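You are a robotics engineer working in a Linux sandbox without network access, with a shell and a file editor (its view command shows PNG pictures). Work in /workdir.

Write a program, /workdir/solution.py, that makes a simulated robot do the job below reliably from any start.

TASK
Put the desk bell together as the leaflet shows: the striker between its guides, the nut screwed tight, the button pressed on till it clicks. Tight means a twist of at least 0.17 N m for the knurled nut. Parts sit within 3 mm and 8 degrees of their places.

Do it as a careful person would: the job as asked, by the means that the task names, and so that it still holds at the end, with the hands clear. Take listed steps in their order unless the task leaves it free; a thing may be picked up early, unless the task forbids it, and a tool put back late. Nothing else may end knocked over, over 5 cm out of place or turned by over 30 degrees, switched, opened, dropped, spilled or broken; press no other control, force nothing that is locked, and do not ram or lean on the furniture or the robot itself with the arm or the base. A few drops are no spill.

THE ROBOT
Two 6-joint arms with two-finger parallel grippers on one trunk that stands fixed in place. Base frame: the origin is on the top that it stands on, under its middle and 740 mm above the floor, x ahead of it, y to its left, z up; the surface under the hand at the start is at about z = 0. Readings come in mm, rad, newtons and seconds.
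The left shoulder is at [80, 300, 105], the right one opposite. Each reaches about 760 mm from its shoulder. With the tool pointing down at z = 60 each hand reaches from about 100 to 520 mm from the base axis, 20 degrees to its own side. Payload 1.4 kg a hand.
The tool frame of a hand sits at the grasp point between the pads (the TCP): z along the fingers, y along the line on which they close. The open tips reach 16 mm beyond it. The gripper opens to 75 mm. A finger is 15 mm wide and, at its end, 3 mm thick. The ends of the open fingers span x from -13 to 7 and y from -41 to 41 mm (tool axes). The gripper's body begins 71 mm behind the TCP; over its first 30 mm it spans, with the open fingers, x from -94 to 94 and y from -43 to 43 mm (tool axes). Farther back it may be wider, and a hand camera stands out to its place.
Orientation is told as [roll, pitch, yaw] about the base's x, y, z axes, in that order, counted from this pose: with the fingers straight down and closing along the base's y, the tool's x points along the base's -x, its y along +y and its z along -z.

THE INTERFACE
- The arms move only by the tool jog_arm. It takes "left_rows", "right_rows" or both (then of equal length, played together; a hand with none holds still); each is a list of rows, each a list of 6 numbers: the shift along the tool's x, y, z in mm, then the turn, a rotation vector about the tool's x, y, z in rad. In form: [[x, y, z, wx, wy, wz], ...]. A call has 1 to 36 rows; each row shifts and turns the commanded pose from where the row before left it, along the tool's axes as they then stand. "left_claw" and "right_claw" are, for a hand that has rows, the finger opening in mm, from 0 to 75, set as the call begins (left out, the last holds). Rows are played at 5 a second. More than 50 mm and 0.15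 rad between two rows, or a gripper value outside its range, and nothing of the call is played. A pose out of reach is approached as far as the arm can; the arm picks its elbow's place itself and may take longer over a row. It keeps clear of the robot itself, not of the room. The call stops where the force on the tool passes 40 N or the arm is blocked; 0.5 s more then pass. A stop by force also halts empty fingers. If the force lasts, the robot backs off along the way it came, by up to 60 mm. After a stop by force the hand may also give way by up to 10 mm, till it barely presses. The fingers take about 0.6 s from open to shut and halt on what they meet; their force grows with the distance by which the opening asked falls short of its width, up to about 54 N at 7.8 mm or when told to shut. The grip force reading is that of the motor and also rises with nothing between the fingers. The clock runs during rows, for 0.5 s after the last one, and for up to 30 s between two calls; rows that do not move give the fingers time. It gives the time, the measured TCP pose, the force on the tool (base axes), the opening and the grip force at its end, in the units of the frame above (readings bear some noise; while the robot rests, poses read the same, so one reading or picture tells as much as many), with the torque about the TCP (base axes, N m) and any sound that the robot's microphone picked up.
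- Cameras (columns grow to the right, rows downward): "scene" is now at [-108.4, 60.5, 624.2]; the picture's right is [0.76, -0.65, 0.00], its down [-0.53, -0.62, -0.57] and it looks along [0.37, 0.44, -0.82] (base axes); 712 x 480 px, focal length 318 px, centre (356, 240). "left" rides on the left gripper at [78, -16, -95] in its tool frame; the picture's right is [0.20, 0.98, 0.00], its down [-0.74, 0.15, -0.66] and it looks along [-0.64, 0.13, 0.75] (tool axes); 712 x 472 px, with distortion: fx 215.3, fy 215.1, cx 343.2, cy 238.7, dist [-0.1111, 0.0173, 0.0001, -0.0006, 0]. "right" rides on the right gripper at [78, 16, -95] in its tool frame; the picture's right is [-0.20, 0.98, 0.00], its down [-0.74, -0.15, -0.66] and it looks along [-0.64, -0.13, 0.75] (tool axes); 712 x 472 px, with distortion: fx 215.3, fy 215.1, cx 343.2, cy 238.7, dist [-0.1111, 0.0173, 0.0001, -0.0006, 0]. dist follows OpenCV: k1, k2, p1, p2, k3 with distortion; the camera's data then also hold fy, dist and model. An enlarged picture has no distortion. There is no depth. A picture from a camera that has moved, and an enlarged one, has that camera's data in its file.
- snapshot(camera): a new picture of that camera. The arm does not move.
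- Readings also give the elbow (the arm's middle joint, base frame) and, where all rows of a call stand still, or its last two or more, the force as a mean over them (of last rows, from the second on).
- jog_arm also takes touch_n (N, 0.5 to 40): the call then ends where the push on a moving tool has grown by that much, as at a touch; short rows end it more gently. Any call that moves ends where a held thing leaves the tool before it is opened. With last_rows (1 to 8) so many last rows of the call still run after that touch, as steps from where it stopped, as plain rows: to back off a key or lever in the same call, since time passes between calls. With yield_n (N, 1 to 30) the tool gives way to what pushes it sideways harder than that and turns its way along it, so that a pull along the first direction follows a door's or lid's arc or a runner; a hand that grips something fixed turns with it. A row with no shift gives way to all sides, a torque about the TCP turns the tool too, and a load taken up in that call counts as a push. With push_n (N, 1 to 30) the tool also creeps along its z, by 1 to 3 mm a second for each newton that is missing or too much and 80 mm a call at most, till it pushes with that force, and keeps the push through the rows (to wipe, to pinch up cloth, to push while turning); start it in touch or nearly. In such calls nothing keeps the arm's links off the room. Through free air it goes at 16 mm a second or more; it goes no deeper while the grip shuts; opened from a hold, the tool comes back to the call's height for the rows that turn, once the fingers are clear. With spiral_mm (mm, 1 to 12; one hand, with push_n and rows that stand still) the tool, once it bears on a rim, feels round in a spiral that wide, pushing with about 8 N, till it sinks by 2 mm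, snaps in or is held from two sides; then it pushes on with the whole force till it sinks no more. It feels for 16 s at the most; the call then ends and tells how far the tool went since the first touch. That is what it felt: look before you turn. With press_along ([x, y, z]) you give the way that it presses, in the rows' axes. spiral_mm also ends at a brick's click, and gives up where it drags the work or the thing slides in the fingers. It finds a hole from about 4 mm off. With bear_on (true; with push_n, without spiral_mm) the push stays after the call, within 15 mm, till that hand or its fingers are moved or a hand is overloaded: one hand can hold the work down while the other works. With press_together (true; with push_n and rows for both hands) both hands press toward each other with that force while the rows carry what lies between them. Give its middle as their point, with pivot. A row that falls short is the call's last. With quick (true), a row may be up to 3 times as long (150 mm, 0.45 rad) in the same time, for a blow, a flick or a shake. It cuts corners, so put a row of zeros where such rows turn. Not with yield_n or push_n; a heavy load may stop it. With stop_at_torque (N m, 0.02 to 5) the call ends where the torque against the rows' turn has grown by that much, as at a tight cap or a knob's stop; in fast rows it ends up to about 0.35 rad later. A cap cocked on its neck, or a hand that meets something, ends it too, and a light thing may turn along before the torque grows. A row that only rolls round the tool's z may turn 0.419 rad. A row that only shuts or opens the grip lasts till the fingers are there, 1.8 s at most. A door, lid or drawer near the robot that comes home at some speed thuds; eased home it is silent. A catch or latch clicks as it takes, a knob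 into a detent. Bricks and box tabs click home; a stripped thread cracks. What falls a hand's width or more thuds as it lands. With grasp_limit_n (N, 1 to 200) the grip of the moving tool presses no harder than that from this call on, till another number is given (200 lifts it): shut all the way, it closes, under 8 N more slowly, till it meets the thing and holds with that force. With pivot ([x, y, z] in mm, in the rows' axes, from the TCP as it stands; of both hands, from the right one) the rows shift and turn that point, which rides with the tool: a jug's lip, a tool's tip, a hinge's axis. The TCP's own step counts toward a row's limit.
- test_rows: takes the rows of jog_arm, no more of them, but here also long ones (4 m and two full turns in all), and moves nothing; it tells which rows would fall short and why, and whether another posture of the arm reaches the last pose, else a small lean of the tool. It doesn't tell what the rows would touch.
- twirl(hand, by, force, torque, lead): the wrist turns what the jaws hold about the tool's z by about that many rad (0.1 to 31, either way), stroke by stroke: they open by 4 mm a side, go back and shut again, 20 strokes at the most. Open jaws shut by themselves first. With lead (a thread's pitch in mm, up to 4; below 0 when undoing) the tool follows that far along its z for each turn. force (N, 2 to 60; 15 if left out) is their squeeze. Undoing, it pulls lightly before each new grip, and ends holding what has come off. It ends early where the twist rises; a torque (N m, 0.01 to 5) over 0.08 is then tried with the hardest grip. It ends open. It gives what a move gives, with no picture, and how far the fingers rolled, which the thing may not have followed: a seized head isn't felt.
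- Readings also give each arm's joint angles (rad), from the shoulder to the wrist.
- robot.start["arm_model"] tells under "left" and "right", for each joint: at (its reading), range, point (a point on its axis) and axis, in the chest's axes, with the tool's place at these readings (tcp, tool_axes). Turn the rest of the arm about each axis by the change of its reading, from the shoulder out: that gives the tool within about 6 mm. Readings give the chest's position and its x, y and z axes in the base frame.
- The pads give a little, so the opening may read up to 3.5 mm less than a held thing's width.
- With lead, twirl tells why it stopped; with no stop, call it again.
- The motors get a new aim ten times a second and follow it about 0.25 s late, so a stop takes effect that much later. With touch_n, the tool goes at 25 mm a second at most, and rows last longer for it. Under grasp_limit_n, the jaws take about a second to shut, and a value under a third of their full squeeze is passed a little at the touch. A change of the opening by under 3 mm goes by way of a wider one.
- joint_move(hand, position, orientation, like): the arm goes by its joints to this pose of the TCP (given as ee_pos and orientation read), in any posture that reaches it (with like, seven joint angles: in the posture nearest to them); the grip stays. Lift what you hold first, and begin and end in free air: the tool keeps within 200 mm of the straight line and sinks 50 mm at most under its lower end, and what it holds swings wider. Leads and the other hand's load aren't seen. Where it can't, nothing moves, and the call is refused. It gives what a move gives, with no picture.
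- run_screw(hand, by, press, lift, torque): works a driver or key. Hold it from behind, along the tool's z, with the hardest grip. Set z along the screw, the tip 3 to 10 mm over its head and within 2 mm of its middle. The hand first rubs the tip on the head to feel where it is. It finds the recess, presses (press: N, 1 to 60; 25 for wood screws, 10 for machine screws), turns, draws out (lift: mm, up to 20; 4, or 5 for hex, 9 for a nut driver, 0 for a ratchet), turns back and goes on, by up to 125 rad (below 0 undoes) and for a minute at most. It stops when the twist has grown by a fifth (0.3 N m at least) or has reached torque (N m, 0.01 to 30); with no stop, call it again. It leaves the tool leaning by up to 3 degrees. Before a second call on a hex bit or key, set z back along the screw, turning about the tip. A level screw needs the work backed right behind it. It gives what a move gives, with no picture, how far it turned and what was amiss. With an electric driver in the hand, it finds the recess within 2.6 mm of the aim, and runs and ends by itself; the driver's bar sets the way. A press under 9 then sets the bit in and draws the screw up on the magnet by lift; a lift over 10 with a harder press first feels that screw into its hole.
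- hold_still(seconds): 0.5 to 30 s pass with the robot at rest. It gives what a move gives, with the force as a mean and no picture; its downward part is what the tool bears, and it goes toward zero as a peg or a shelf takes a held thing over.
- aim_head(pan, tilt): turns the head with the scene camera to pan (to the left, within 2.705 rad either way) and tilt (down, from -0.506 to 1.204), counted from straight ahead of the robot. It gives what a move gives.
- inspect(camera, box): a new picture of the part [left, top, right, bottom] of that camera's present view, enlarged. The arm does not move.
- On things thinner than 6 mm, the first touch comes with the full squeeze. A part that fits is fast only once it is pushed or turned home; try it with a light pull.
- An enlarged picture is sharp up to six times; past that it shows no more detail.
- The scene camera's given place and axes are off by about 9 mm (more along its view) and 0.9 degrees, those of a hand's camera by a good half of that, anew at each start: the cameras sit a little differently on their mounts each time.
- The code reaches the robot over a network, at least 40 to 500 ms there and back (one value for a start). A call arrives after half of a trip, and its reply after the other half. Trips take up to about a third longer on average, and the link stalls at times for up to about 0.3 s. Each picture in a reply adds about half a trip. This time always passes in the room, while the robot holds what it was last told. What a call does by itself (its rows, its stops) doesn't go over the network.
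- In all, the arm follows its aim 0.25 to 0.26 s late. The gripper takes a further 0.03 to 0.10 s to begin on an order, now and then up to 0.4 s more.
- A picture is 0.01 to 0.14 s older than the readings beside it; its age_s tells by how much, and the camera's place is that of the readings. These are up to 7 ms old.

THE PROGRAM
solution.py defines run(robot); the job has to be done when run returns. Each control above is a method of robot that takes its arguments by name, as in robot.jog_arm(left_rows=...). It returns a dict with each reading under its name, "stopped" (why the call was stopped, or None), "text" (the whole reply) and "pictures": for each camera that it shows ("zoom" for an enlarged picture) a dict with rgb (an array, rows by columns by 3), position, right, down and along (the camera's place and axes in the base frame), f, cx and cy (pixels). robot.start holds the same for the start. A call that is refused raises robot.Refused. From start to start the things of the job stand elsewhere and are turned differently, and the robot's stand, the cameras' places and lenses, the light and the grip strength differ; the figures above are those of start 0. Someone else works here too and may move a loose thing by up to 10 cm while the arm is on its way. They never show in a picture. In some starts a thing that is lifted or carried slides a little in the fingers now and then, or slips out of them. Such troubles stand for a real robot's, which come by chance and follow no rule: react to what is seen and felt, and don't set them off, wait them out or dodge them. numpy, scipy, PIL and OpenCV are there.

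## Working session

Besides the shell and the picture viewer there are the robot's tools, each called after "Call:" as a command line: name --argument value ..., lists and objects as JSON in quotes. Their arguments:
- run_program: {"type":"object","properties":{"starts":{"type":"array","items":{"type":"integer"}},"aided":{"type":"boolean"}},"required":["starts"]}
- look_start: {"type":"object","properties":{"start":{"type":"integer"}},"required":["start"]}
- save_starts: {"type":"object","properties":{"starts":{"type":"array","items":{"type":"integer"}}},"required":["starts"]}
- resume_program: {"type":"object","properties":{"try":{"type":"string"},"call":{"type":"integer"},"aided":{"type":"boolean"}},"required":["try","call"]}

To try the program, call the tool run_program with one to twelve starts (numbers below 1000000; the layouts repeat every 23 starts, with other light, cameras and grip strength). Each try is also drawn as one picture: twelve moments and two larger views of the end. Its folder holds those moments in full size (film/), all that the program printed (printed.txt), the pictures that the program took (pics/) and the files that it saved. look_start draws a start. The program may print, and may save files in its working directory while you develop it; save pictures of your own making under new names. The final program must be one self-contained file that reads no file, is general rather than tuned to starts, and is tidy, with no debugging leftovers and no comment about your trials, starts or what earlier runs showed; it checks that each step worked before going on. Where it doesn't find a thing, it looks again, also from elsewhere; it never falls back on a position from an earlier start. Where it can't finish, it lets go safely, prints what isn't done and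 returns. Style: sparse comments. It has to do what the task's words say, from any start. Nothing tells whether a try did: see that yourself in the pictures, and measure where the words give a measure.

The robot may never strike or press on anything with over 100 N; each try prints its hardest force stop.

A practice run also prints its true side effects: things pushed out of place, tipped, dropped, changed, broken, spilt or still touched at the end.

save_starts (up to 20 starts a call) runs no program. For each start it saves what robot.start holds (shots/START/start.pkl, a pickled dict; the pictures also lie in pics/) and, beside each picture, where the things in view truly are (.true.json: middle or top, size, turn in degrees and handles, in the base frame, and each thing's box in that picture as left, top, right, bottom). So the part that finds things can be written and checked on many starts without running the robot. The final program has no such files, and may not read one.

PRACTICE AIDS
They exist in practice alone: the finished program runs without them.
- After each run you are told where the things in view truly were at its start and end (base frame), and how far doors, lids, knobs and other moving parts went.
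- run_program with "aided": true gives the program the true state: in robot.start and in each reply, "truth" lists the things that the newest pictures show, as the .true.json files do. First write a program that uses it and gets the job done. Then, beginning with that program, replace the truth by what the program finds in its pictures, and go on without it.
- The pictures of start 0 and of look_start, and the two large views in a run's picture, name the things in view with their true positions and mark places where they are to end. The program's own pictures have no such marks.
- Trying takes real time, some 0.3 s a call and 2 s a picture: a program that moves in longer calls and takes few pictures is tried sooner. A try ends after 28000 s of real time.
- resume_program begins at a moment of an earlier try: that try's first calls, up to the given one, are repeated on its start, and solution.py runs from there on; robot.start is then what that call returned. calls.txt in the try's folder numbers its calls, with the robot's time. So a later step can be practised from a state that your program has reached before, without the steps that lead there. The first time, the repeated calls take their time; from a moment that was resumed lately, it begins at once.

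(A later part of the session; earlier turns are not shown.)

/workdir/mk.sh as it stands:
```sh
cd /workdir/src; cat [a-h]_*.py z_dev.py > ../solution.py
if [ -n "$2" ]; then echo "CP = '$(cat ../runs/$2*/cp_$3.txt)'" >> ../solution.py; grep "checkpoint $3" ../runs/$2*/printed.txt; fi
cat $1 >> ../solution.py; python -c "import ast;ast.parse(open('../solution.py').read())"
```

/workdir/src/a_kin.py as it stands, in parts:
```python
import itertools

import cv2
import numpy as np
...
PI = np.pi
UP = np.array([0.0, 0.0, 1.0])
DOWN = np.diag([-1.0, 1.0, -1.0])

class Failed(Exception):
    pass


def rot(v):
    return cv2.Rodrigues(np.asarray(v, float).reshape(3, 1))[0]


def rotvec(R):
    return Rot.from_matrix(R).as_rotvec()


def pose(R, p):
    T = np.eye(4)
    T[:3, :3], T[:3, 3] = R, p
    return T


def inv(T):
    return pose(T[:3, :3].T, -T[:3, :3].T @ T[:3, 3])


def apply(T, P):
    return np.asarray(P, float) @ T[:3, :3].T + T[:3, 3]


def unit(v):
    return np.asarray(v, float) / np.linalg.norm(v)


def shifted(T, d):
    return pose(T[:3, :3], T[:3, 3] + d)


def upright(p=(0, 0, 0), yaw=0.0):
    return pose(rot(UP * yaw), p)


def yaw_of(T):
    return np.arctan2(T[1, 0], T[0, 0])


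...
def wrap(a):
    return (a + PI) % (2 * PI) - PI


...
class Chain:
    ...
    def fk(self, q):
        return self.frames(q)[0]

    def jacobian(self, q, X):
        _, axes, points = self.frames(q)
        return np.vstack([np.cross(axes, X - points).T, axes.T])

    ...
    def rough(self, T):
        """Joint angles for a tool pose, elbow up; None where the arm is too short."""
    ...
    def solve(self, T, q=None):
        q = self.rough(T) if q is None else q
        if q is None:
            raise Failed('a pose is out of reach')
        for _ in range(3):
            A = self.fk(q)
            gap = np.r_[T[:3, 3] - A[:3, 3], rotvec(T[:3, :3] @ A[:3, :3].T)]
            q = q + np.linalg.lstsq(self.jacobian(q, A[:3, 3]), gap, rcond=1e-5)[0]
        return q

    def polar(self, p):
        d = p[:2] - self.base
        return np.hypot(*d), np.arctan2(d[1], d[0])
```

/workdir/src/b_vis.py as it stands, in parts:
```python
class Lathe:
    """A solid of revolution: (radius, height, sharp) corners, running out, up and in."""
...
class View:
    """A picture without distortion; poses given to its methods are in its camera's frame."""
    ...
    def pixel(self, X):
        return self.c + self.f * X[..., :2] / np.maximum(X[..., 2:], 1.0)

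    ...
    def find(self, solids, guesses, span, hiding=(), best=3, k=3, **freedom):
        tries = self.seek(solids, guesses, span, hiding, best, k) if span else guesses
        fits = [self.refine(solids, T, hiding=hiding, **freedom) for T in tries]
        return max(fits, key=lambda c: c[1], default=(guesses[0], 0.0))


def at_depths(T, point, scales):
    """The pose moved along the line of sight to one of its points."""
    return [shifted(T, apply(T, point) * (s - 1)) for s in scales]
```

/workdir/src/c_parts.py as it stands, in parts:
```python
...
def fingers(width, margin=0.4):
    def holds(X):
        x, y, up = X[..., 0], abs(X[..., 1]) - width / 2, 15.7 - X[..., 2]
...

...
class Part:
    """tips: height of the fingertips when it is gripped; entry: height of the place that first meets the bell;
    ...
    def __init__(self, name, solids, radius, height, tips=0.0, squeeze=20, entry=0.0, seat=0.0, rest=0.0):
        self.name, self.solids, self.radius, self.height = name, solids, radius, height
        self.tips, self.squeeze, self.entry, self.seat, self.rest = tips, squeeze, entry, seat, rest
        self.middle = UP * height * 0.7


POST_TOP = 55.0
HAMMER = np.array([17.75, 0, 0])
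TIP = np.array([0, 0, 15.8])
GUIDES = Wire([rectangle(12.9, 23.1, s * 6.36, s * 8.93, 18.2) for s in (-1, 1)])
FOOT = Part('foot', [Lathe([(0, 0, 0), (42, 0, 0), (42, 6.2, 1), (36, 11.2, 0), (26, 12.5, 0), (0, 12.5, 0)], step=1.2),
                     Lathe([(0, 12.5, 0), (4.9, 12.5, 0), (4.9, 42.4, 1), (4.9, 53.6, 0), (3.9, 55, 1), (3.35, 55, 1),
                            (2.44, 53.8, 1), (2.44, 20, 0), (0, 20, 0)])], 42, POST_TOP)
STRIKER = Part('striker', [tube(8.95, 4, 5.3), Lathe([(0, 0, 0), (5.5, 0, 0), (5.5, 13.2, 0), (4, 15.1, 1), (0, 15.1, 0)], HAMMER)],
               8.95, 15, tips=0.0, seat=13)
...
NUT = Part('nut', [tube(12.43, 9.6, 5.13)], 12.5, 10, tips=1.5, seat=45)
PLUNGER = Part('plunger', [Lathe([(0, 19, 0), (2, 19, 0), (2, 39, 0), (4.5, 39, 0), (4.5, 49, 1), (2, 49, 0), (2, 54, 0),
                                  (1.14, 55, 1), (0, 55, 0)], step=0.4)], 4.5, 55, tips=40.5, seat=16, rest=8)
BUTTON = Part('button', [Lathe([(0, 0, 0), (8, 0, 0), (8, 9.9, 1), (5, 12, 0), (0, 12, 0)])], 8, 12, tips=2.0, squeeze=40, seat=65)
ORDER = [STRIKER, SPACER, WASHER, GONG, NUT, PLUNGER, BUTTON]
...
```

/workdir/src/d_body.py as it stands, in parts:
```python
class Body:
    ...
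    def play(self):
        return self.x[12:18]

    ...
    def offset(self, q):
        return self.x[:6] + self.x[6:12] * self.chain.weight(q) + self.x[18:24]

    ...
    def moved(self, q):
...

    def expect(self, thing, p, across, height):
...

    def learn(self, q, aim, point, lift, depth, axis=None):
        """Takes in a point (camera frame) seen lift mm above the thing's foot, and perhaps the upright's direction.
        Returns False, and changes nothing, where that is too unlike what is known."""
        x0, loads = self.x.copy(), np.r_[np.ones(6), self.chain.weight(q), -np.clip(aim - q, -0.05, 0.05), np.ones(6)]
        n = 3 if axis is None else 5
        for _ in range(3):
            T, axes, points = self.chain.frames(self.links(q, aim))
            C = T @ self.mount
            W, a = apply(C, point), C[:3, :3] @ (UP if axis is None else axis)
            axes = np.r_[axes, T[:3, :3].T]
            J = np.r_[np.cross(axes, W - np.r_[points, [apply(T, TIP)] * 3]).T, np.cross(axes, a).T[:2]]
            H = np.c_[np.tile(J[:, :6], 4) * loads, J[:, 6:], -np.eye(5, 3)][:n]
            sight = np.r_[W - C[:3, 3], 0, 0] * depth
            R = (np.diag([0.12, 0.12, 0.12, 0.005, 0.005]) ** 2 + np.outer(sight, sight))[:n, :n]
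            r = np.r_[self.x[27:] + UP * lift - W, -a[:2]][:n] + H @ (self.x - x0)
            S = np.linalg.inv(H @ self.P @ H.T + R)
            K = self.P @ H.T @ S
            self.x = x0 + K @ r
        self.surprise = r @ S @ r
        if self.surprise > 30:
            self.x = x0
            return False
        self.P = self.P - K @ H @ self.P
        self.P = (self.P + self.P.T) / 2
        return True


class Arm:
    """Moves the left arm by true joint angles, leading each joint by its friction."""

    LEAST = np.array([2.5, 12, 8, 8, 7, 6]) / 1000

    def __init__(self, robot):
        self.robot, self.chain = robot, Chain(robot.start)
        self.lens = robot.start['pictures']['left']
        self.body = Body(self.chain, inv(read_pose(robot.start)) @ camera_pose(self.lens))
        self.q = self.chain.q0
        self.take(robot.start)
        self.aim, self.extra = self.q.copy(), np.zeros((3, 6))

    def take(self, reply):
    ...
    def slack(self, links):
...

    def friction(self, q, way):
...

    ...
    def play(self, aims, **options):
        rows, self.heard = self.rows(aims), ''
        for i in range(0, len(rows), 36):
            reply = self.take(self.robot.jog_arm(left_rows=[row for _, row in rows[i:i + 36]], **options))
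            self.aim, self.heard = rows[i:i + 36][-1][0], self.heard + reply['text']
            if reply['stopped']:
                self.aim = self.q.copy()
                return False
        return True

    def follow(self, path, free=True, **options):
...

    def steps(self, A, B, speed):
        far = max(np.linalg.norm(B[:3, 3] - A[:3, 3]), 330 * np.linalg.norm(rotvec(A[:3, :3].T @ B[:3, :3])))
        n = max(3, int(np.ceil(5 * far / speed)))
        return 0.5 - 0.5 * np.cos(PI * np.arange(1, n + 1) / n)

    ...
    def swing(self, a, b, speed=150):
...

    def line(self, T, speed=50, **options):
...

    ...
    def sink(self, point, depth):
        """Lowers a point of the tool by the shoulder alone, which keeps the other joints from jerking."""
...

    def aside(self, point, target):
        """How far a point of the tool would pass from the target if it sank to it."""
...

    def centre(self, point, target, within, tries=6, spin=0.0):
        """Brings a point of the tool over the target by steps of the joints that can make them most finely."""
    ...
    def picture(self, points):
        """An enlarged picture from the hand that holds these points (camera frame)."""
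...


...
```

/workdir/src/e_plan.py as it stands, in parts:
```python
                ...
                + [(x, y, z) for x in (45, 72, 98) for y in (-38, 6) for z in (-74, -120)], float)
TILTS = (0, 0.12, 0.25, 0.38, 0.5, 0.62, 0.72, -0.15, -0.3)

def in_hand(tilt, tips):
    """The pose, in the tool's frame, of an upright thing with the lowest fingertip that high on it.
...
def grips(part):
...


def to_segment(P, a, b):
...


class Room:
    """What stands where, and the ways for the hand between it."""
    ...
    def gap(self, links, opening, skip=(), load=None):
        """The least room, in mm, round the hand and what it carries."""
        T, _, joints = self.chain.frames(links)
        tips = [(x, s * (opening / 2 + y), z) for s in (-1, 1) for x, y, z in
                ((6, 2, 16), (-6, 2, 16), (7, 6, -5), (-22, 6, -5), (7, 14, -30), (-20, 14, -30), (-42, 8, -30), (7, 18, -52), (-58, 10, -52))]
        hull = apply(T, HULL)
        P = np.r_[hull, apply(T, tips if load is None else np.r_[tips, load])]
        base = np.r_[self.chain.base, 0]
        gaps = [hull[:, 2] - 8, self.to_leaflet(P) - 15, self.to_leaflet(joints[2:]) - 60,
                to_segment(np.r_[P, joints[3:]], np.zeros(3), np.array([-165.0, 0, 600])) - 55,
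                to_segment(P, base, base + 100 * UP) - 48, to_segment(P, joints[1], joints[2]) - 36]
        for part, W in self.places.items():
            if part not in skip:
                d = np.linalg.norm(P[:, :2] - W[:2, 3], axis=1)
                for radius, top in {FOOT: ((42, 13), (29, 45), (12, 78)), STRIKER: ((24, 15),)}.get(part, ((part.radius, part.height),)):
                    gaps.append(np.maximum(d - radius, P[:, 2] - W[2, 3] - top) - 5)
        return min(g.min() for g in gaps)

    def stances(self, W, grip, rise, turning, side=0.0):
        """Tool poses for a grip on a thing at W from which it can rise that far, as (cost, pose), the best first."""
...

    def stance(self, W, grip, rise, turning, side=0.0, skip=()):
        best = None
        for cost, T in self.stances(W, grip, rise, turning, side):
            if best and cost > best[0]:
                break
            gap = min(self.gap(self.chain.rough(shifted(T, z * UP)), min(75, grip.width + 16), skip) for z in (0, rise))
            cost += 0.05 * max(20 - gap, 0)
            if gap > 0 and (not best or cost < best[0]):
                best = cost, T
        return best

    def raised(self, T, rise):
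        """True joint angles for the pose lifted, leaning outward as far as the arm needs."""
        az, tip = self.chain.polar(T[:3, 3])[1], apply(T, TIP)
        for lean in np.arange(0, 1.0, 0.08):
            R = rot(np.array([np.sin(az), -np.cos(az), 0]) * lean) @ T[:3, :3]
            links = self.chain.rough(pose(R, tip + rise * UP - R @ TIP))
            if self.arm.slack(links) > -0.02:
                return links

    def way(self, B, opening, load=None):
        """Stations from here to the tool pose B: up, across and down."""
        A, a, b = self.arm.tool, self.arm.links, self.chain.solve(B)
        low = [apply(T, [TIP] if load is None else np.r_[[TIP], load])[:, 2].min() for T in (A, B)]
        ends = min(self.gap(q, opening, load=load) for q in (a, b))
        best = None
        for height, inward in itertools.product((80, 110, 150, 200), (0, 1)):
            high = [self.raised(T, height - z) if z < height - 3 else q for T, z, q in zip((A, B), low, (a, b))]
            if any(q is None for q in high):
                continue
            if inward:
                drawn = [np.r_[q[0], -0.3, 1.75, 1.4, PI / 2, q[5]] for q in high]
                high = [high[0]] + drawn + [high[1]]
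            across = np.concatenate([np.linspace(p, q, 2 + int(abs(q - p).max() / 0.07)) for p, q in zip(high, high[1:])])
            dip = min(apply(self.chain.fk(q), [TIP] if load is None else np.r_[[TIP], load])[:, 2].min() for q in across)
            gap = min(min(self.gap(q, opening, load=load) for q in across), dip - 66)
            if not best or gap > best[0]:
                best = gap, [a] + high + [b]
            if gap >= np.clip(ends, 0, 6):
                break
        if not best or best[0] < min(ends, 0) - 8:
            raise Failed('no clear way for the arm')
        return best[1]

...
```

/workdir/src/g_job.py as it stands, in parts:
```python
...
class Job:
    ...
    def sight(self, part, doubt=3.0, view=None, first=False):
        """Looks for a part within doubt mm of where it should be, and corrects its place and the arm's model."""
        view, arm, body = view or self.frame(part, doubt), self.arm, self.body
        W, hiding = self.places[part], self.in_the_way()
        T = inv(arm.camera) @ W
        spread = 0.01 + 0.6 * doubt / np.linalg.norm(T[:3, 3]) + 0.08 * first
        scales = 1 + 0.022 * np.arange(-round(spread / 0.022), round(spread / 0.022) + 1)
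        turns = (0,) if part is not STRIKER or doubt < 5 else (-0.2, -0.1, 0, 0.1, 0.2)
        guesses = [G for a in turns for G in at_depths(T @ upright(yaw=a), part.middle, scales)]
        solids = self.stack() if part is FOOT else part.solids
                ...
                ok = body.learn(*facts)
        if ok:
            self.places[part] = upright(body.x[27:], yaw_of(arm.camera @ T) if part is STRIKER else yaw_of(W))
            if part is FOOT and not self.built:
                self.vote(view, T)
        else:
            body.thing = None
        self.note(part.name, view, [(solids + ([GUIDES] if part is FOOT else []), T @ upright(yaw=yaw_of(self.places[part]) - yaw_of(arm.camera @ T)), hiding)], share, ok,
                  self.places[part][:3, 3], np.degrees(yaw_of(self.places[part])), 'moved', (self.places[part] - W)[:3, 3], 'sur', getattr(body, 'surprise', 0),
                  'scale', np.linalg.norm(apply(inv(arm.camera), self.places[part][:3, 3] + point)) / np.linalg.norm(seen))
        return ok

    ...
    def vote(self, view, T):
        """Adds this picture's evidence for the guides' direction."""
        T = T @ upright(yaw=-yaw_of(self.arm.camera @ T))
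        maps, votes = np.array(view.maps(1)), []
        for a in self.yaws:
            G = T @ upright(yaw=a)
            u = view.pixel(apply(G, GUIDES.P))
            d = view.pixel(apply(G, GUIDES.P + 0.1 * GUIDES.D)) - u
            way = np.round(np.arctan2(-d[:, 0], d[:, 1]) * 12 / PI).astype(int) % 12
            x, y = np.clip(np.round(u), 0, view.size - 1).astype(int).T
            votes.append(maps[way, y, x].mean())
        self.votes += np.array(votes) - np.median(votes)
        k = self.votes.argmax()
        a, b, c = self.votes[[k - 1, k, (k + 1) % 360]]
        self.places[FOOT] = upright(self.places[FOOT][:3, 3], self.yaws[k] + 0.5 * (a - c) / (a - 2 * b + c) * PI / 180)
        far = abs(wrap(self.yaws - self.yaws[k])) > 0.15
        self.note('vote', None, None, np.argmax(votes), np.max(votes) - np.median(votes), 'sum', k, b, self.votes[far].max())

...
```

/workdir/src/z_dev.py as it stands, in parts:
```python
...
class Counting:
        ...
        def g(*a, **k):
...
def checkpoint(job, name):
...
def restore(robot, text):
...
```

```bash
cd /workdir && cp -r src tmp/src_v1 && python - <<'EOF'
import re
p='src/a_kin.py'; s=open(p).read()
s=s.replace('''class Failed(Exception):
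    pass
''','''class Failed(Exception):
    """The job can't be finished."""


class Again(Exception):
    """A step has to be begun anew."""
''')
s=s.replace("raise Failed('a pose is out of reach')","raise Again('a pose is out of reach')")
open(p,'w').write(s)

p='src/c_parts.py'; s=open(p).read()
s=s.replace('''        self.middle = UP * height * 0.7
''','''        self.middle, self.showing = UP * height * 0.7, solids
''')
old=s[s.index("PLUNGER = Part("):s.index("BUTTON = Part(")]
s=s.replace(old,'''STEM = [(2, 39, 0), (4.5, 39, 0), (4.5, 49, 1), (2, 49, 0), (2, 54, 0), (1.14, 55, 1), (0, 55, 0)]
PLUNGER = Part('plunger', [Lathe([(0, 0, 0), (1.14, 0, 0), (2, 1, 0)] + STEM, step=0.4)], 4.5, 55, tips=40.5, seat=16, rest=8)
''')
s+='''PLUNGER.showing = [Lathe([(0, 19, 0), (2, 19, 0)] + STEM, step=0.4)]
'''
open(p,'w').write(s)

p='src/d_body.py'; s=open(p).read()
s=s.replace('''    def learn(self, q,''','''    def touched(self, by):
        self.P[27:29, 27:29] += np.eye(2) * by ** 2

    def learn(self, q,''')
s=s.replace('''    LEAST = np.array([2.5, 12, 8, 8, 7, 6]) / 1000
''','''    LEAST = np.array([2.5, 12, 8, 8, 7, 6]) / 1000
    STIFF = np.array([65, 65, 70, 10, 10, 10]) * 1000
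''')
s=s.replace("self.aim, self.extra = self.q.copy(), np.zeros((3, 6))","self.aim, self.extra, self.adrift, self.heard = self.q.copy(), np.zeros((3, 6)), False, ''")
s=s.replace('''            if reply['stopped']:
                self.aim = self.q.copy()
                return False
        return True
''','''            if reply['stopped'] or 'out of reach' in reply['text']:
                self.rest()
                return False
        return True

    def rest(self):
        """Commands the pose that the arm has, since a call that is cut short leaves the command unknown."""
        T, self.aim = self.chain.fk(self.q), self.q.copy()
        try:
            self.take(self.robot.joint_move(hand='left', position=T[:3, 3].tolist(), like=np.insert(self.q, 2, 0).tolist(),
                                            orientation=Rot.from_matrix(T[:3, :3] @ DOWN).as_euler('xyz').tolist()))
            self.adrift = False
        except self.robot.Refused:
            self.adrift = True

    def allows(self, path, lead_in=0):
        """Whether the robot would play a path of true angles, where that comes near its base."""
        poses = [self.chain.fk(q) for q in [self.aim] + [links - self.body.offset(links) for links in path]]
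        if min(self.chain.polar(T[:3, 3])[0] for T in poses[1 + lead_in:]) > 240:
            return True
        rows = [np.r_[D[:3, 3], rotvec(D[:3, :3])].tolist() for D in (inv(A) @ B for A, B in zip(poses, poses[1:]))]
        short = self.robot.test_rows(left_rows=rows).get('left hand would fall short', '')
        return all(int(row) <= lead_in for row in re.findall(r'\\d+', short.split('(')[0]))
''')
s=s.replace('''    def steps(self, A, B, speed):''','''    def bear(self, path, point, forces):
        """Follows a path from its first pose on while the tool presses down at a point."""
        aims = []
        for a, b, force in zip(path, path[1:], np.broadcast_to(forces, len(path) - 1)):
            lead = self.friction(b, np.sign(b - a) * (abs(b - a) > 0.0007))
            aims.append(b - self.body.offset(b) + lead - force * self.chain.jacobian(b, point)[2] / self.STIFF)
        return self.play(aims)

    def relax(self):
        self.play([self.aim + (self.q - self.aim) * s for s in (0.4, 0.8, 1)])

    def steps(self, A, B, speed):''')
open(p,'w').write(s)
p='src/a_kin.py'; s=open(p).read()
s=s.replace("import itertools\n","import itertools\nimport re\n")
open(p,'w').write(s)

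p='src/e_plan.py'; s=open(p).read()
s=s.replace("TILTS = (0, 0.12, 0.25, 0.38, 0.5, 0.62, 0.72, -0.15, -0.3)","TILTS = (0, 0.12, 0.25, 0.38, 0.5, 0.62, 0.72, -0.15, -0.3, -0.42)")
s=s.replace("to_segment(P, base, base + 100 * UP) - 48, to_segment(P, joints[1], joints[2]) - 36]","to_segment(P, base, base + 100 * UP) - 42, to_segment(P, joints[1], joints[2]) - 30]")
old=s[s.index("    def stance(self"):s.index("    def raised(self")]
s=s.replace(old,'''    def stance(self, W, grip, rise, turning, side=0.0, skip=()):
        best = None
        for cost, T in self.stances(W, grip, rise, turning, side):
            if best and cost > best[0]:
                break
            gap = min(self.gap(self.chain.rough(shifted(T, z * UP)), min(75, grip.width + 16), skip) for z in (0, rise))
            cost += 0.05 * max(20 - gap, 0)
            if gap > 0 and (not best or cost < best[0]) and self.allows([shifted(T, z * UP) for z in (rise, rise / 2, -2)]):
                best = cost, T
        return best

    def allows(self, poses):
        """Whether the robot would take these tool poses, even a little nearer to its base."""
        r, az = self.chain.polar(poses[0][:3, 3])
        out = np.array([np.cos(az), np.sin(az), 0])
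        path = [self.chain.rough(shifted(T, -7 * out)) for T in poses]
        lead_in = [np.r_[-az, -0.3, 1.75, 1.4, PI / 2, 0]]
        return all(q is not None for q in path) and self.arm.allows(lead_in + path, 1)

''')
old=s[s.index("            if not best or gap > best[0]:"):]
s=s.replace(old,'''            if (not best or gap > best[0]) and self.arm.allows(across[np.linspace(0, len(across) - 1, 24).astype(int)]):
                best = gap, [a] + high + [b]
                if gap >= np.clip(ends, 0, 6):
                    break
        if not best or best[0] < min(ends, 0) - 8:
            raise Again('no clear way for the arm')
        return best[1]

    def travel(self, B, opening=None, load=None):
        if self.arm.adrift:
            self.arm.rest()
        stations, path = self.way(B, max(opening or 0, self.arm.width), load), []
        for a, b in zip(stations, stations[1:]):
            if abs(b - a).max() > 0.003:
                path += self.arm.swing(a, b)
        options = {} if opening is None else {'left_claw': float(opening)}
        if not self.arm.follow(path or [stations[-1]], **options):
            raise Again('the arm was stopped on its way')
''')
open(p,'w').write(s)
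EOF
cat > src/f_eye.py <<'EOF'


def corners(part, margin):
    x1 = 24 if part is STRIKER else part.radius
    ring = np.array([(np.cos(a), np.sin(a), 0) for a in np.arange(8) * PI / 4]) * (x1 + margin)
    return np.r_[ring, ring * (0.5 if part is FOOT else 1) + UP * (part.height + margin / 2)]


class Eye:
    """Close looks with the hand's camera: at a part where it stands, at the bell, at what the hand holds."""

    def __init__(self, robot):
        self.robot, self.arm = robot, Arm(robot)
        self.body, self.chain, self.room = self.arm.body, self.arm.chain, Room(self.arm)
        self.places, self.built = self.room.places, {}
        self.held, self.hold = None, None
        self.yaws, self.votes = np.arange(360) * PI / 180, np.zeros(360)

    def in_the_way(self):
        tool = inv(self.body.mount)
        return [(fingers(self.arm.width), tool)] + ([(self.held.solids, tool @ self.hold)] if self.held else [])

    def stack(self, without=None):
        return FOOT.solids + [Lathe(np.c_[solid.r, solid.z, solid.sharp], solid.at + UP * height, 0.7)
                              for part, height in self.built.items() if part is not without for solid in part.solids]

    def on_bell(self, height, yaw=0.0):
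        return self.places[FOOT] @ upright(UP * height, yaw)

    def gauge_fingers(self):
        T = inv(self.body.mount)
        view = View(self.arm.picture(apply(T, [(x, y, z) for x, z in ((0, 28), (15, -40), (-35, -15)) for y in (-60, 60)])))
        solids = fingers(self.arm.width, -0.15)
        T, share = view.find(solids, at_depths(T, TIP, np.arange(0.9, 1.1, 0.015)), 12, lean=0.006, spin=0.006, reaches=(10, 6, 4, 3, 2, 2))
        self.note('fingers', view, [(solids, T)], share, (inv(T) @ inv(self.body.seat))[:3, 3])
        if share > 0.45:
            self.body.seat = inv(T)
        return share > 0.45

    def frame(self, part, doubt):
        points = corners(part, doubt + 4)
        if part is FOOT and PLUNGER in self.built:
            points = np.r_[points, corners(BUTTON, doubt + 4) + UP * BUTTON.seat]
        points = apply(inv(self.arm.camera) @ self.places[part], points)
        if self.held:
            points = np.r_[points, apply(inv(self.body.mount) @ self.hold, corners(self.held, 4))]
        return View(self.arm.picture(points))

    def sight(self, part, doubt=3.0, view=None, first=False):
        """Looks for a part within doubt mm of where it should be, and corrects its place and the arm's model."""
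        view, arm, body = view or self.frame(part, doubt), self.arm, self.body
        W, hiding = self.places[part], self.in_the_way()
        T = inv(arm.camera) @ W
        spread = 0.01 + 0.6 * doubt / np.linalg.norm(T[:3, 3]) + 0.08 * first
        scales = 1 + 0.022 * np.arange(-round(spread / 0.022), round(spread / 0.022) + 1)
        turns = (0,) if part is not STRIKER or doubt < 5 else (-0.2, -0.1, 0, 0.1, 0.2)
        guesses = [G for a in turns for G in at_depths(T @ upright(yaw=a), part.middle, scales)]
        solids = self.stack() if part is FOOT else part.showing
        lean = 0.1 if first else 0.02 if part in (FOOT, PLUNGER) else 0.004
        T, share = view.find(solids, guesses, doubt, hiding, lean=lean, spin=0.1 if part is STRIKER else 1e-3,
                             reaches=(12, 8, 5, 3, 2, 2) if first else (6, 4, 3, 2, 2))
        point = POST_TOP * UP if part is FOOT else part.middle * UP
        seen = apply(T, point)
        ok = share > 0.4
        if ok:
            facts = arm.q, arm.aim, seen, point[2], 0.003 if part is FOOT else 0.008, T[:3, 2] if part is FOOT else None
            ok = body.thing is part and body.learn(*facts)
            if not ok:
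                body.expect(part, np.r_[apply(arm.camera, seen)[:2], W[2, 3] if part is not FOOT else 0], 50, 0.2)
                ok = body.learn(*facts)
        if ok:
            self.places[part] = upright(body.x[27:], yaw_of(arm.camera @ T) if part is STRIKER else yaw_of(W))
            if part is FOOT and not self.built:
                self.vote(view, T, np.linalg.norm((self.places[part] - W)[:2, 3]) > 8)
        else:
            body.thing = None
        self.note(part.name, view, [(solids + ([GUIDES] if part is FOOT else []), T @ upright(yaw=yaw_of(self.places[part]) - yaw_of(arm.camera @ T)), hiding)], share, ok,
                  self.places[part][:3, 3], np.degrees(yaw_of(self.places[part])), 'moved', (self.places[part] - W)[:3, 3], 'sur', getattr(body, 'surprise', 0),
                  'scale', np.linalg.norm(apply(inv(arm.camera), self.places[part][:3, 3] + point)) / np.linalg.norm(seen))
        return ok

    def vote(self, view, T, anew):
        """Adds this picture's evidence for the guides' direction."""
        T = T @ upright(yaw=-yaw_of(self.arm.camera @ T))
        maps, votes = np.array(view.maps(1)), []
        for a in self.yaws:
            G = T @ upright(yaw=a)
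            u = view.pixel(apply(G, GUIDES.P))
            d = view.pixel(apply(G, GUIDES.P + 0.1 * GUIDES.D)) - u
            way = np.round(np.arctan2(-d[:, 0], d[:, 1]) * 12 / PI).astype(int) % 12
            x, y = np.clip(np.round(u), 0, view.size - 1).astype(int).T
            votes.append(maps[way, y, x].mean())
        self.votes = self.votes * (not anew) + np.array(votes) - np.median(votes)
        k = self.votes.argmax()
        a, b, c = self.votes[[k - 1, k, (k + 1) % 360]]
        self.places[FOOT] = upright(self.places[FOOT][:3, 3], self.yaws[k] + 0.5 * (a - c) / (a - 2 * b + c) * PI / 180)
        far = abs(wrap(self.yaws - self.yaws[k])) > 0.15
        self.note('vote', None, None, np.argmax(votes), np.max(votes) - np.median(votes), 'sum', k, b, self.votes[far].max())

    def vantage(self, p, height, yaw, lean=0.0):
        """True joint angles with the fingertips that high, from which the camera sees the point well."""
        R = (upright(yaw=self.chain.polar(p)[1] + PI + yaw) @ inv(in_hand(lean, 0)))[:3, :3]
        T = pose(R, np.r_[p[:2], height] - R @ TIP - 0.3 * (height - 50) * unit(R[:, 0] * [1, 1, 0]))
        links = self.room.raised(T, 0)
        if links is not None and self.room.gap(links, 75) > 5 and self.room.allows([self.chain.fk(links)]):
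            return links

    def look_in_hand(self, view=None, doubt=2.5):
        part, tool = self.held, inv(self.body.mount)
        view = view or View(self.arm.picture(apply(tool @ self.hold, corners(part, doubt + 4))))
        hiding, grasp = self.in_the_way()[:1], UP * (part.tips + 3) if part is PLUNGER else part.middle
        T, share = view.find(part.solids, at_depths(tool @ self.hold, grasp, (0.98, 1, 1.02)), doubt, hiding, lean=0.02, spin=0.05 if part is STRIKER else 1e-3)
        hold = self.body.mount @ T
        D = inv(self.hold) @ hold
        self.note('held ' + part.name, view, [(part.solids, T, hiding)], share, 'd', apply(D, grasp) - grasp, np.degrees(rotvec(D[:3, :3])), 'y', apply(hold, grasp * UP)[1],
                  'scale', np.linalg.norm(apply(tool @ self.hold, grasp)) / np.linalg.norm(apply(T, grasp)))
        if share > 0.35:
            was, now = apply(tool @ self.hold, grasp), apply(T, grasp)
            self.hold = self.body.mount @ at_depths(T, grasp, [1 + 0.7 * (np.linalg.norm(was) / np.linalg.norm(now) - 1)])[0]
        return share > 0.35

    def look_on_bell(self, part, view, heights):
        """How high a part sits on the post and how it is turned against the guides; None where it isn't seen there."""
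        F = inv(self.arm.camera) @ self.places[FOOT]
        hiding = self.in_the_way() + [(self.stack(part), F)]
        T, share = view.find(part.solids, [F @ upright(UP * z) for z in heights], 1.5, hiding, lean=0.02, spin=0.05 if part is STRIKER else 1e-3)
        eye, mark = inv(F)[:3, 3], part.middle * UP if part is not STRIKER else 4 * UP
        ray = apply(inv(F) @ T, mark) - eye
        nearest = eye - ray * (eye[:2] @ ray[:2]) / (ray[:2] @ ray[:2])
        self.note('on bell ' + part.name, view, [(part.solids, T, hiding)], share, nearest - mark, (inv(F) @ T)[:3, 3], np.degrees(rotvec((inv(F) @ T)[:3, :3])))
        if share > 0.35 and np.linalg.norm(nearest[:2]) < 2:
            return nearest[2] - mark[2], yaw_of(inv(F) @ T)
EOF
cat > src/h_job.py <<'EOF'


class Job(Scout):
    def calibrate(self):
        """Learns the arm's errors from the foot, seen from several sides."""
        seen, gauged = 0, False
        for height, yaw, lean in ((125, 0, 0.2), (95, 0.9, 0), (90, 1.7, 0), (100, 1.3, 0.4), (90, 0, -0.15), (95, -1.0, 0.35), (88, -1.6, 0)):
            links = self.vantage(self.places[FOOT][:3, 3], height, yaw, lean)
            if links is not None:
                self.room.travel(self.chain.fk(links), 75)
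                gauged = gauged or self.gauge_fingers()
                seen += self.sight(FOOT, 10 if seen else 35, first=not seen)
        self.note('body', None, None, self.body.x[:27] * 1000)

    def meeting(self, part):
        """The height on the bell at which a part first meets it."""
        return PLUNGER.seat + PLUNGER.height if part is BUTTON else POST_TOP

    def bell_stance(self, grip):
        part = grip.part
        rise = self.meeting(part) + 12 - part.entry - part.seat
        return self.room.stance(self.on_bell(part.seat), grip, rise, part is not STRIKER, 1.4, [FOOT, part])

    def table_stance(self, W, grip):
        return self.room.stance(W, grip, 28, grip.part is not STRIKER, skip=[grip.part])

    def choose(self, part, W, then):
        """The best grip and tool pose on a part at W among those that also have the stance that `then` gives."""
        best = None
        for grip in sorted(grips(part), key=lambda g: g.cost):
            if best and grip.cost > best[0]:
                break
            take = self.table_stance(W, grip)
            put = take and then(grip)
            if put and (not best or grip.cost + take[0] + put[0] < best[0]):
                best = grip.cost + take[0] + put[0], grip, take[1]
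        return best and best[1:]

    def for_bell(self, grip):
        return grip.fits and self.bell_stance(grip)

    def move(self, T, speed=50, free=True):
        if not self.arm.line(T, speed, free=free):
            raise Again('the arm was stopped')

    def confirm(self, part, doubt, view=None):
        """Sights a part, or else searches for it; the step is begun anew where it has been moved."""
        was = self.places[part]
        if not (self.sight(part, doubt, view) or self.sight(part, doubt + 15)):
            self.places.pop(part)
            raise Again(f'the {part.name} is not where it was')
        if np.linalg.norm((self.places[part] - was)[:2, 3]) > doubt + 8:
            raise Again(f'the {part.name} has moved')

    def pick(self, part, grip, T):
        arm = self.arm
        self.note('grip', None, None, part.name, grip.tilt, grip.width, self.chain.rough(T))
        relative = inv(self.places[part]) @ T
        self.room.travel(self.chain.fk(self.room.raised(T, 55)), min(75, grip.width + 18))
        self.confirm(part, 20)
        for rise in (part.height - part.tips + 10, 2.5):
            self.move(shifted(self.places[part] @ relative, UP * rise))
            self.confirm(part, 3)
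        grasp = grip.pose[:3, 3]
        for _ in range(3):
            miss = self.places[part][:3, 3] - apply(arm.tool, grasp)
            self.note('miss', None, None, miss)
            if np.linalg.norm(miss[:2]) > 1.0:
                arm.centre(grasp, self.places[part][:3, 3], 0.9, 3)
                miss = self.places[part][:3, 3] - apply(arm.tool, grasp)
            if miss[2] > -1.0:
                break
            arm.sink(grasp, -miss[2] + 1.0 * grip.on_table)
        self.confirm(part, 3)
        self.note('before', None, None, (inv(grip.pose) @ inv(arm.tool) @ self.places[part])[:3, 3])
        arm.grip(0, 6, grasp_limit_n=part.squeeze)
        self.note('shut', None, None, arm.width, arm.reply['left_gripper_force'])
        if abs(arm.width + 1 - grip.width) > 3:
            arm.grip(min(75, grip.width + 18))
            raise Again(f'the fingers missed the {part.name}')
        self.hold = inv(arm.tool) @ self.places.pop(part)
        self.hold[1, 3] -= apply(self.hold, HAMMER * (grip.width < 2 * part.radius))[1]
        self.held, self.grip, self.body.thing = part, grip, None
        self.look_in_hand()
        self.move(shifted(arm.tool, 26 * UP), 40)
        self.check_hold()

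    def check_hold(self, view=None):
        if self.arm.width < self.grip.width - 4 or not (self.look_in_hand(view) or self.look_in_hand(doubt=8)):
            raise Again(f'the {self.held.name} is not held as it was')

    def load(self):
        return apply(self.hold, np.r_[corners(self.held, 0), [np.zeros(3)]])

    def let_go(self):
        self.arm.grip(self.grip.width + 10, 2)
        self.held = None

    def look_at_work(self, doubt=2):
        """Gives the held part's pose in the bell's frame."""
        view = self.frame(FOOT, doubt)
        self.check_hold(view)
        self.confirm(FOOT, doubt, view)
        return inv(self.places[FOOT]) @ self.arm.tool @ self.hold

    def over(self, height, turn):
        return self.on_bell(height, turn) @ inv(self.hold)

    def thread(self, part, turn):
        """Lines the held part up with the post and lowers it until it has entered."""
        arm, meet = self.arm, self.meeting(part) - part.entry
        for _ in range(4):
            self.move(self.over(meet + 5, turn), 25)
            for _ in range(4):
                self.look_at_work()
                point, target = apply(self.hold, UP * part.entry), apply(self.places[FOOT], UP * self.meeting(part))
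                miss = arm.aside(point, target)
                self.note('aside', None, None, miss, 'gap', (apply(arm.tool, point) - target)[2], 'lean', np.degrees((arm.tool @ self.hold)[:2, 2]))
                if np.linalg.norm(miss) < 0.55:
                    break
                arm.centre(point, target, 0.4, spin=15 * (part is STRIKER))
                self.note('centred', None, None, arm.aside(point, target))
            arm.sink(point, (apply(arm.tool, point) - target)[2] + 6)
            self.body.touched(0.3)
            P = self.look_at_work()
            self.note('entered', None, None, apply(P, UP * part.entry) - UP * self.meeting(part), arm.reply['left_wrist_force'])
            if apply(P, UP * part.entry)[2] < self.meeting(part) - 2.2 or part is BUTTON:
                return
        raise Again(f'the {part.name} did not go on')

    def put_on(self, part):
        arm = self.arm
        stance = self.bell_stance(self.grip)
        if not stance:
            raise Again('the bell is out of reach with this grip')
        turn = yaw_of(inv(self.places[FOOT]) @ stance[1] @ self.grip.pose)
        self.room.travel(self.over(max(self.meeting(part) - part.entry, POST_TOP) + 11, turn), load=self.load())
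        self.look_at_work(8)
        self.thread(part, turn)
        if part is BUTTON:
            self.press(turn)
        elif part is not NUT:
            if part is STRIKER:
                self.move(self.over(part.seat + 10, turn), 30, False)
                P = self.look_at_work()
                self.note('yaw', None, None, np.degrees(yaw_of(P)), apply(P, [[0, 0, 0], HAMMER]))
            self.move(self.over(part.seat - 0.5, turn), 30, False)
        self.body.touched(0.5)
        P = self.look_at_work()
        self.note('seated', None, None, P[:3, 3], part.seat, arm.reply['left_wrist_force'])
        self.let_go()
        self.built[part] = part.seat + 5 * (part is NUT)
        self.move(shifted(arm.tool, UP * max(10, self.meeting(part) + 8 - apply(arm.tool, TIP)[2])))
        view = self.frame(FOOT, 3)
        self.confirm(FOOT, 3, view)
        self.look_on_bell(part, view, self.built[part] + np.array([-2, 0, 2, 4]))

    def press(self, turn):
        arm = self.arm
        point, start = apply(self.places[FOOT], UP * BUTTON.seat), arm.links
        for force in (5, 10, 15, 20, 25, 30):
            arm.bear([start] * 3, point, [force - 2.5, force])
            self.note('press', None, None, force, arm.reply['left_wrist_force'], (inv(self.places[FOOT]) @ arm.tool @ self.hold)[:3, 3], [l for l in arm.heard.split('\n') if not l.startswith(('left', 'right', 'chest', 'head', 'time'))])
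            if 'click' in arm.heard:
                break
        arm.relax()

    def sweep(self):
        """The grip on the nut and the turns about the post that give the hand its longest stroke."""
        ahead = self.chain.polar(self.places[FOOT][:3, 3])[1] + PI - yaw_of(self.places[FOOT])
        options = []
        for grip in grips(NUT):
            def free(turn):
                links = self.chain.rough(self.on_bell(NUT.seat + 1, turn) @ inv(grip.pose))
                return self.arm.slack(links) > 0.05 and links[2] > 0.55 and self.room.gap(links, 38, [FOOT]) > 0

            runs = [list(run) for ok, run in itertools.groupby(ahead + np.arange(30, -31, -1) * 0.1, free) if ok]
            options += [(len(run) - 6 * grip.cost, grip, run) for run in runs if len(run) > 4]
        for _, grip, run in sorted(options, key=lambda o: -o[0]):
            if self.room.allows([self.on_bell(NUT.seat, turn) @ inv(grip.pose) for turn in run[::2]]):
                return grip, run[0], run[-1]
        raise Failed('the nut is out of reach')

    def arc(self, T, angles):
        return [self.chain.solve(self.on_bell(0, a) @ inv(self.places[FOOT]) @ T) for a in angles]

    def screw(self):
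        """Turns the nut stroke by stroke, bearing on it so that the foot stays put, until the twist is high."""
        arm = self.arm
        grip, first, last = self.sweep()
        self.note('sweep', None, None, grip.tilt, first - last)
        grasp, level = grip.pose[:3, 3], NUT.seat + 1
        self.room.travel(self.on_bell(level + 22, first) @ inv(grip.pose), 38)
        self.confirm(FOOT, 8)
        self.move(self.on_bell(level + 1, first) @ inv(grip.pose), 30)
        for _ in range(int(50 / (first - last)) + 1):
            view = self.frame(FOOT, 4)
            self.confirm(FOOT, 4, view)
            seen = self.look_on_bell(NUT, view, self.built[NUT] + np.array([-2, 0, 2]))
            if seen:
                self.built[NUT] = seen[0]
            axis = apply(self.places[FOOT], UP * level)
            miss = axis - apply(arm.tool, grasp)
            if abs(miss[2]) > 1.5:
                arm.sink(grasp, -miss[2])
            arm.centre(grasp, axis, 0.7, 3)
            self.note('regrip', None, None, miss, axis - apply(arm.tool, grasp))
            if abs(arm.grip(0, 5, grasp_limit_n=200) + 1 - grip.width) > 3:
                arm.grip(38)
                raise Again('the fingers missed the nut')
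            path = self.arc(arm.tool, np.arange(0, last - first - 0.01, -0.1))
            arm.bear(path[:1] * 3, axis, [10, 18])
            tight, twists = False, []
            for i in range(0, len(path) - 1, 4):
                done = arm.bear(path[i:i + 5], axis, 18)
                twists.append(arm.reply['left_ft_torque'][2])
                tight = twists[-1] > 0.42
                if tight or not done:
                    break
            self.note('twists', None, None, twists, arm.reply['left_wrist_force'], arm.width)
            arm.relax()
            arm.grip(38, 2)
            self.body.touched(0.7)
            if tight:
                break
            self.built[NUT] = max(NUT.seat - 0.5, self.built[NUT] - 0.2 * (first - last))
            self.confirm(FOOT, 4)
            turn = yaw_of(inv(self.places[FOOT]) @ arm.tool @ grip.pose)
            back = first - last + wrap(last - turn)
            ease = 0.5 - 0.5 * np.cos(np.linspace(0, PI, int(back / 0.09) + 4))
            arm.follow(self.arc(self.on_bell(level, turn) @ inv(grip.pose), back * ease[1:]))
        self.built[NUT] = NUT.seat - 0.5
        self.move(shifted(arm.tool, UP * 20))
        view = self.frame(FOOT, 3)
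        self.confirm(FOOT, 3, view)
        self.look_on_bell(NUT, view, self.built[NUT] + np.array([-2, 0, 2, 4]))
        if not tight:
            raise Failed('the nut is not tight')
EOF
git mv 2>/dev/null; rm src/g_job.py; cat > src/g_scout.py <<'EOF'


class Scout(Eye):
    pass
EOF
cat > src/t1.py <<'EOF'
def run(robot):
    job = restore(robot, CP)
    job.built = {p: p.seat for p in job.built}
    job.arm.adrift = False
    for part in ORDER[4:]:
        job.pick(part, *job.choose(part, job.places[part], job.for_bell))
        checkpoint(job, 'picked' + part.name)
        job.put_on(part)
        checkpoint(job, part.name)
        if part is NUT:
            job.screw()
            checkpoint(job, 'tight')
EOF
sh mk.sh t1.py 014 gong
```

```text
checkpoint gong after call 165
```

Call:
resume_program --try "014_start0" --call 165

```text
start 0: the program crashed; ended at 566 s after 271 calls; force stops 0; side effects: bell button is still touched; picture: runs/025_start0/film.png
truly, at the start (base frame, mm): bell foot middle [376.0, 316.0, 28.0], turned -31.0 degrees; bell striker middle [333.0, 417.0, 8.0], turned 178.0 degrees; bell spacer middle [422.0, 439.0, 11.0], turned 176.0 degrees; fibre washer middle [515.0, 464.0, 16.0], turned -131.0 degrees; bell gong middle [199.0, 180.0, 14.0], turned 120.0 degrees; bell plunger middle [581.0, 539.0, 36.0], turned -131.0 degrees; knurled nut middle [257.0, 392.0, 5.0], turned -163.0 degrees; bell button middle [155.0, 297.0, 6.0], turned 129.0 degrees; bell leaflet middle [563.0, 111.0, 133.0], turned -135.0 degrees; bell parts board middle [548.0, 502.0, 13.0], turned -131.0 degrees
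truly, at the end (base frame, mm): bell foot middle [376.0, 316.0, 28.0], turned -39.0 degrees; bell gong middle [375.0, 315.0, 31.0], turned -117.0 degrees; bell plunger middle [329.0, 152.0, 4.0], turned 8.0 degrees; knurled nut middle [376.0, 316.0, 50.0], turned -125.0 degrees; bell button middle [152.0, 298.0, 32.0], turned 128.0 degrees; bell leaflet middle [563.0, 111.0, 133.0], turned -135.0 degrees; bell parts board middle [547.0, 502.0, 13.0], turned -131.0 degrees
] held plunger 0.771 d [-0.66  0.19 -0.25] [-0.3   0.14  0.  ] y 1.336 scale 0.995
 531.2 [57] foot 0.622 True [380.82 318.37  -0.24] -31.664 moved [-0.19  0.02 -0.03] sur 4.679 scale 0.998
 531.2 entered [ 0.09 -0.21 -3.33] [-2.6, -1.0, 2.8]
 534.1 [58] held plunger 0.546 d [-1.46 -1.16  2.48] [-0.63  0.1  -0.  ] y 2.896 scale 0.998
 534.1 [59] foot 0.592 True [381.64 319.49  -0.34] -31.664 moved [ 0.82  1.12 -0.1 ] sur 22.033 scale 0.998
 534.1 seated [ 13.57 -13.89  50.58] 16 [-0.5, -0.9, 14.6]
 537.5 [60] foot 0.502 True [381.37 319.11  -0.31] -31.664 moved [-0.27 -0.38  0.03] sur 4.885 scale 0.999
 537.5 [61] on bell plunger 0.171 [ 0.74  0.71 13.33] [ 5.15 -3.86  9.89] [0.03 0.03 0.  ]
checkpoint plunger after call 374
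 537.5 grip button -0.300 16 [-0.42 -0.18  2.53  1.06  1.44  0.44]
 552.1 [62] button 0.825 True [158.51 300.2   -0.  ] 129.000 moved [ 3.51  3.2  -0.  ] sur 0.032 scale 0.999
 553.8 [63] button 0.798 True [158.19 300.22  -0.01] 129.000 moved [-0.32  0.02 -0.  ] sur 0.790 scale 0.999
 555.3 [64] button 0.835 True [158.4  300.47  -0.02] 129.000 moved [ 0.21  0.26 -0.01] sur 2.761 scale 0.997
 555.3 miss [ 1.08 -0.91 -3.32]
 558.0 miss [ 0.66 -1.24 -0.04]
 561.2 [65] button 0.789 True [158.55 300.47  -0.04] 129.000 moved [ 0.16 -0.01 -0.02] sur 1.141 scale 0.996
 561.2 before [ 1.05  1.93 -0.08]
 563.9 shut 14.600 32.400
 563.9 [66] held button 0.844 d [ 0.   -0.16 -0.22] [ 0.35 -0.33 -0.  ] y 0.112 scale 0.998
 565.5 [67] held button 0.879 d [ 0.01 -0.1  -0.2 ] [-0.17 -0.05  0.  ] y 0.076 scale 0.998
checkpoint pickedbutton after call 434
Traceback (most recent call last):
  File "solution.py", line 1246, in run
    job.put_on(part)
    ~~~~~~~~~~^^^^^^
  File "solution.py", line 1064, in put_on
    self.room.travel(self.over(max(self.meeting(part) - part.entry, POST_TOP) + 11, turn), load=self.load())
    ~~~~~~~~~~~~~~~~^^^^^^^^^^^^^^^^^^^^^^^^^^^^^^^^^^^^^^^^^^^^^^^^^^^^^^^^^^^^^^^^^^^^^^^^^^^^^^^^^^^^^^^^
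  File "solution.py", line 785, in travel
    stations, path = self.way(B, max(opening or 0, self.arm.width), load), []
                     ~~~~~~~~^^^^^^^^^^^^^^^^^^^^^^^^^^^^^^^^^^^^^^^^^^^^
  File "solution.py", line 779, in way
    raise Again('no clear way for the arm')
<run_path>.Again: no clear way for the arm
```

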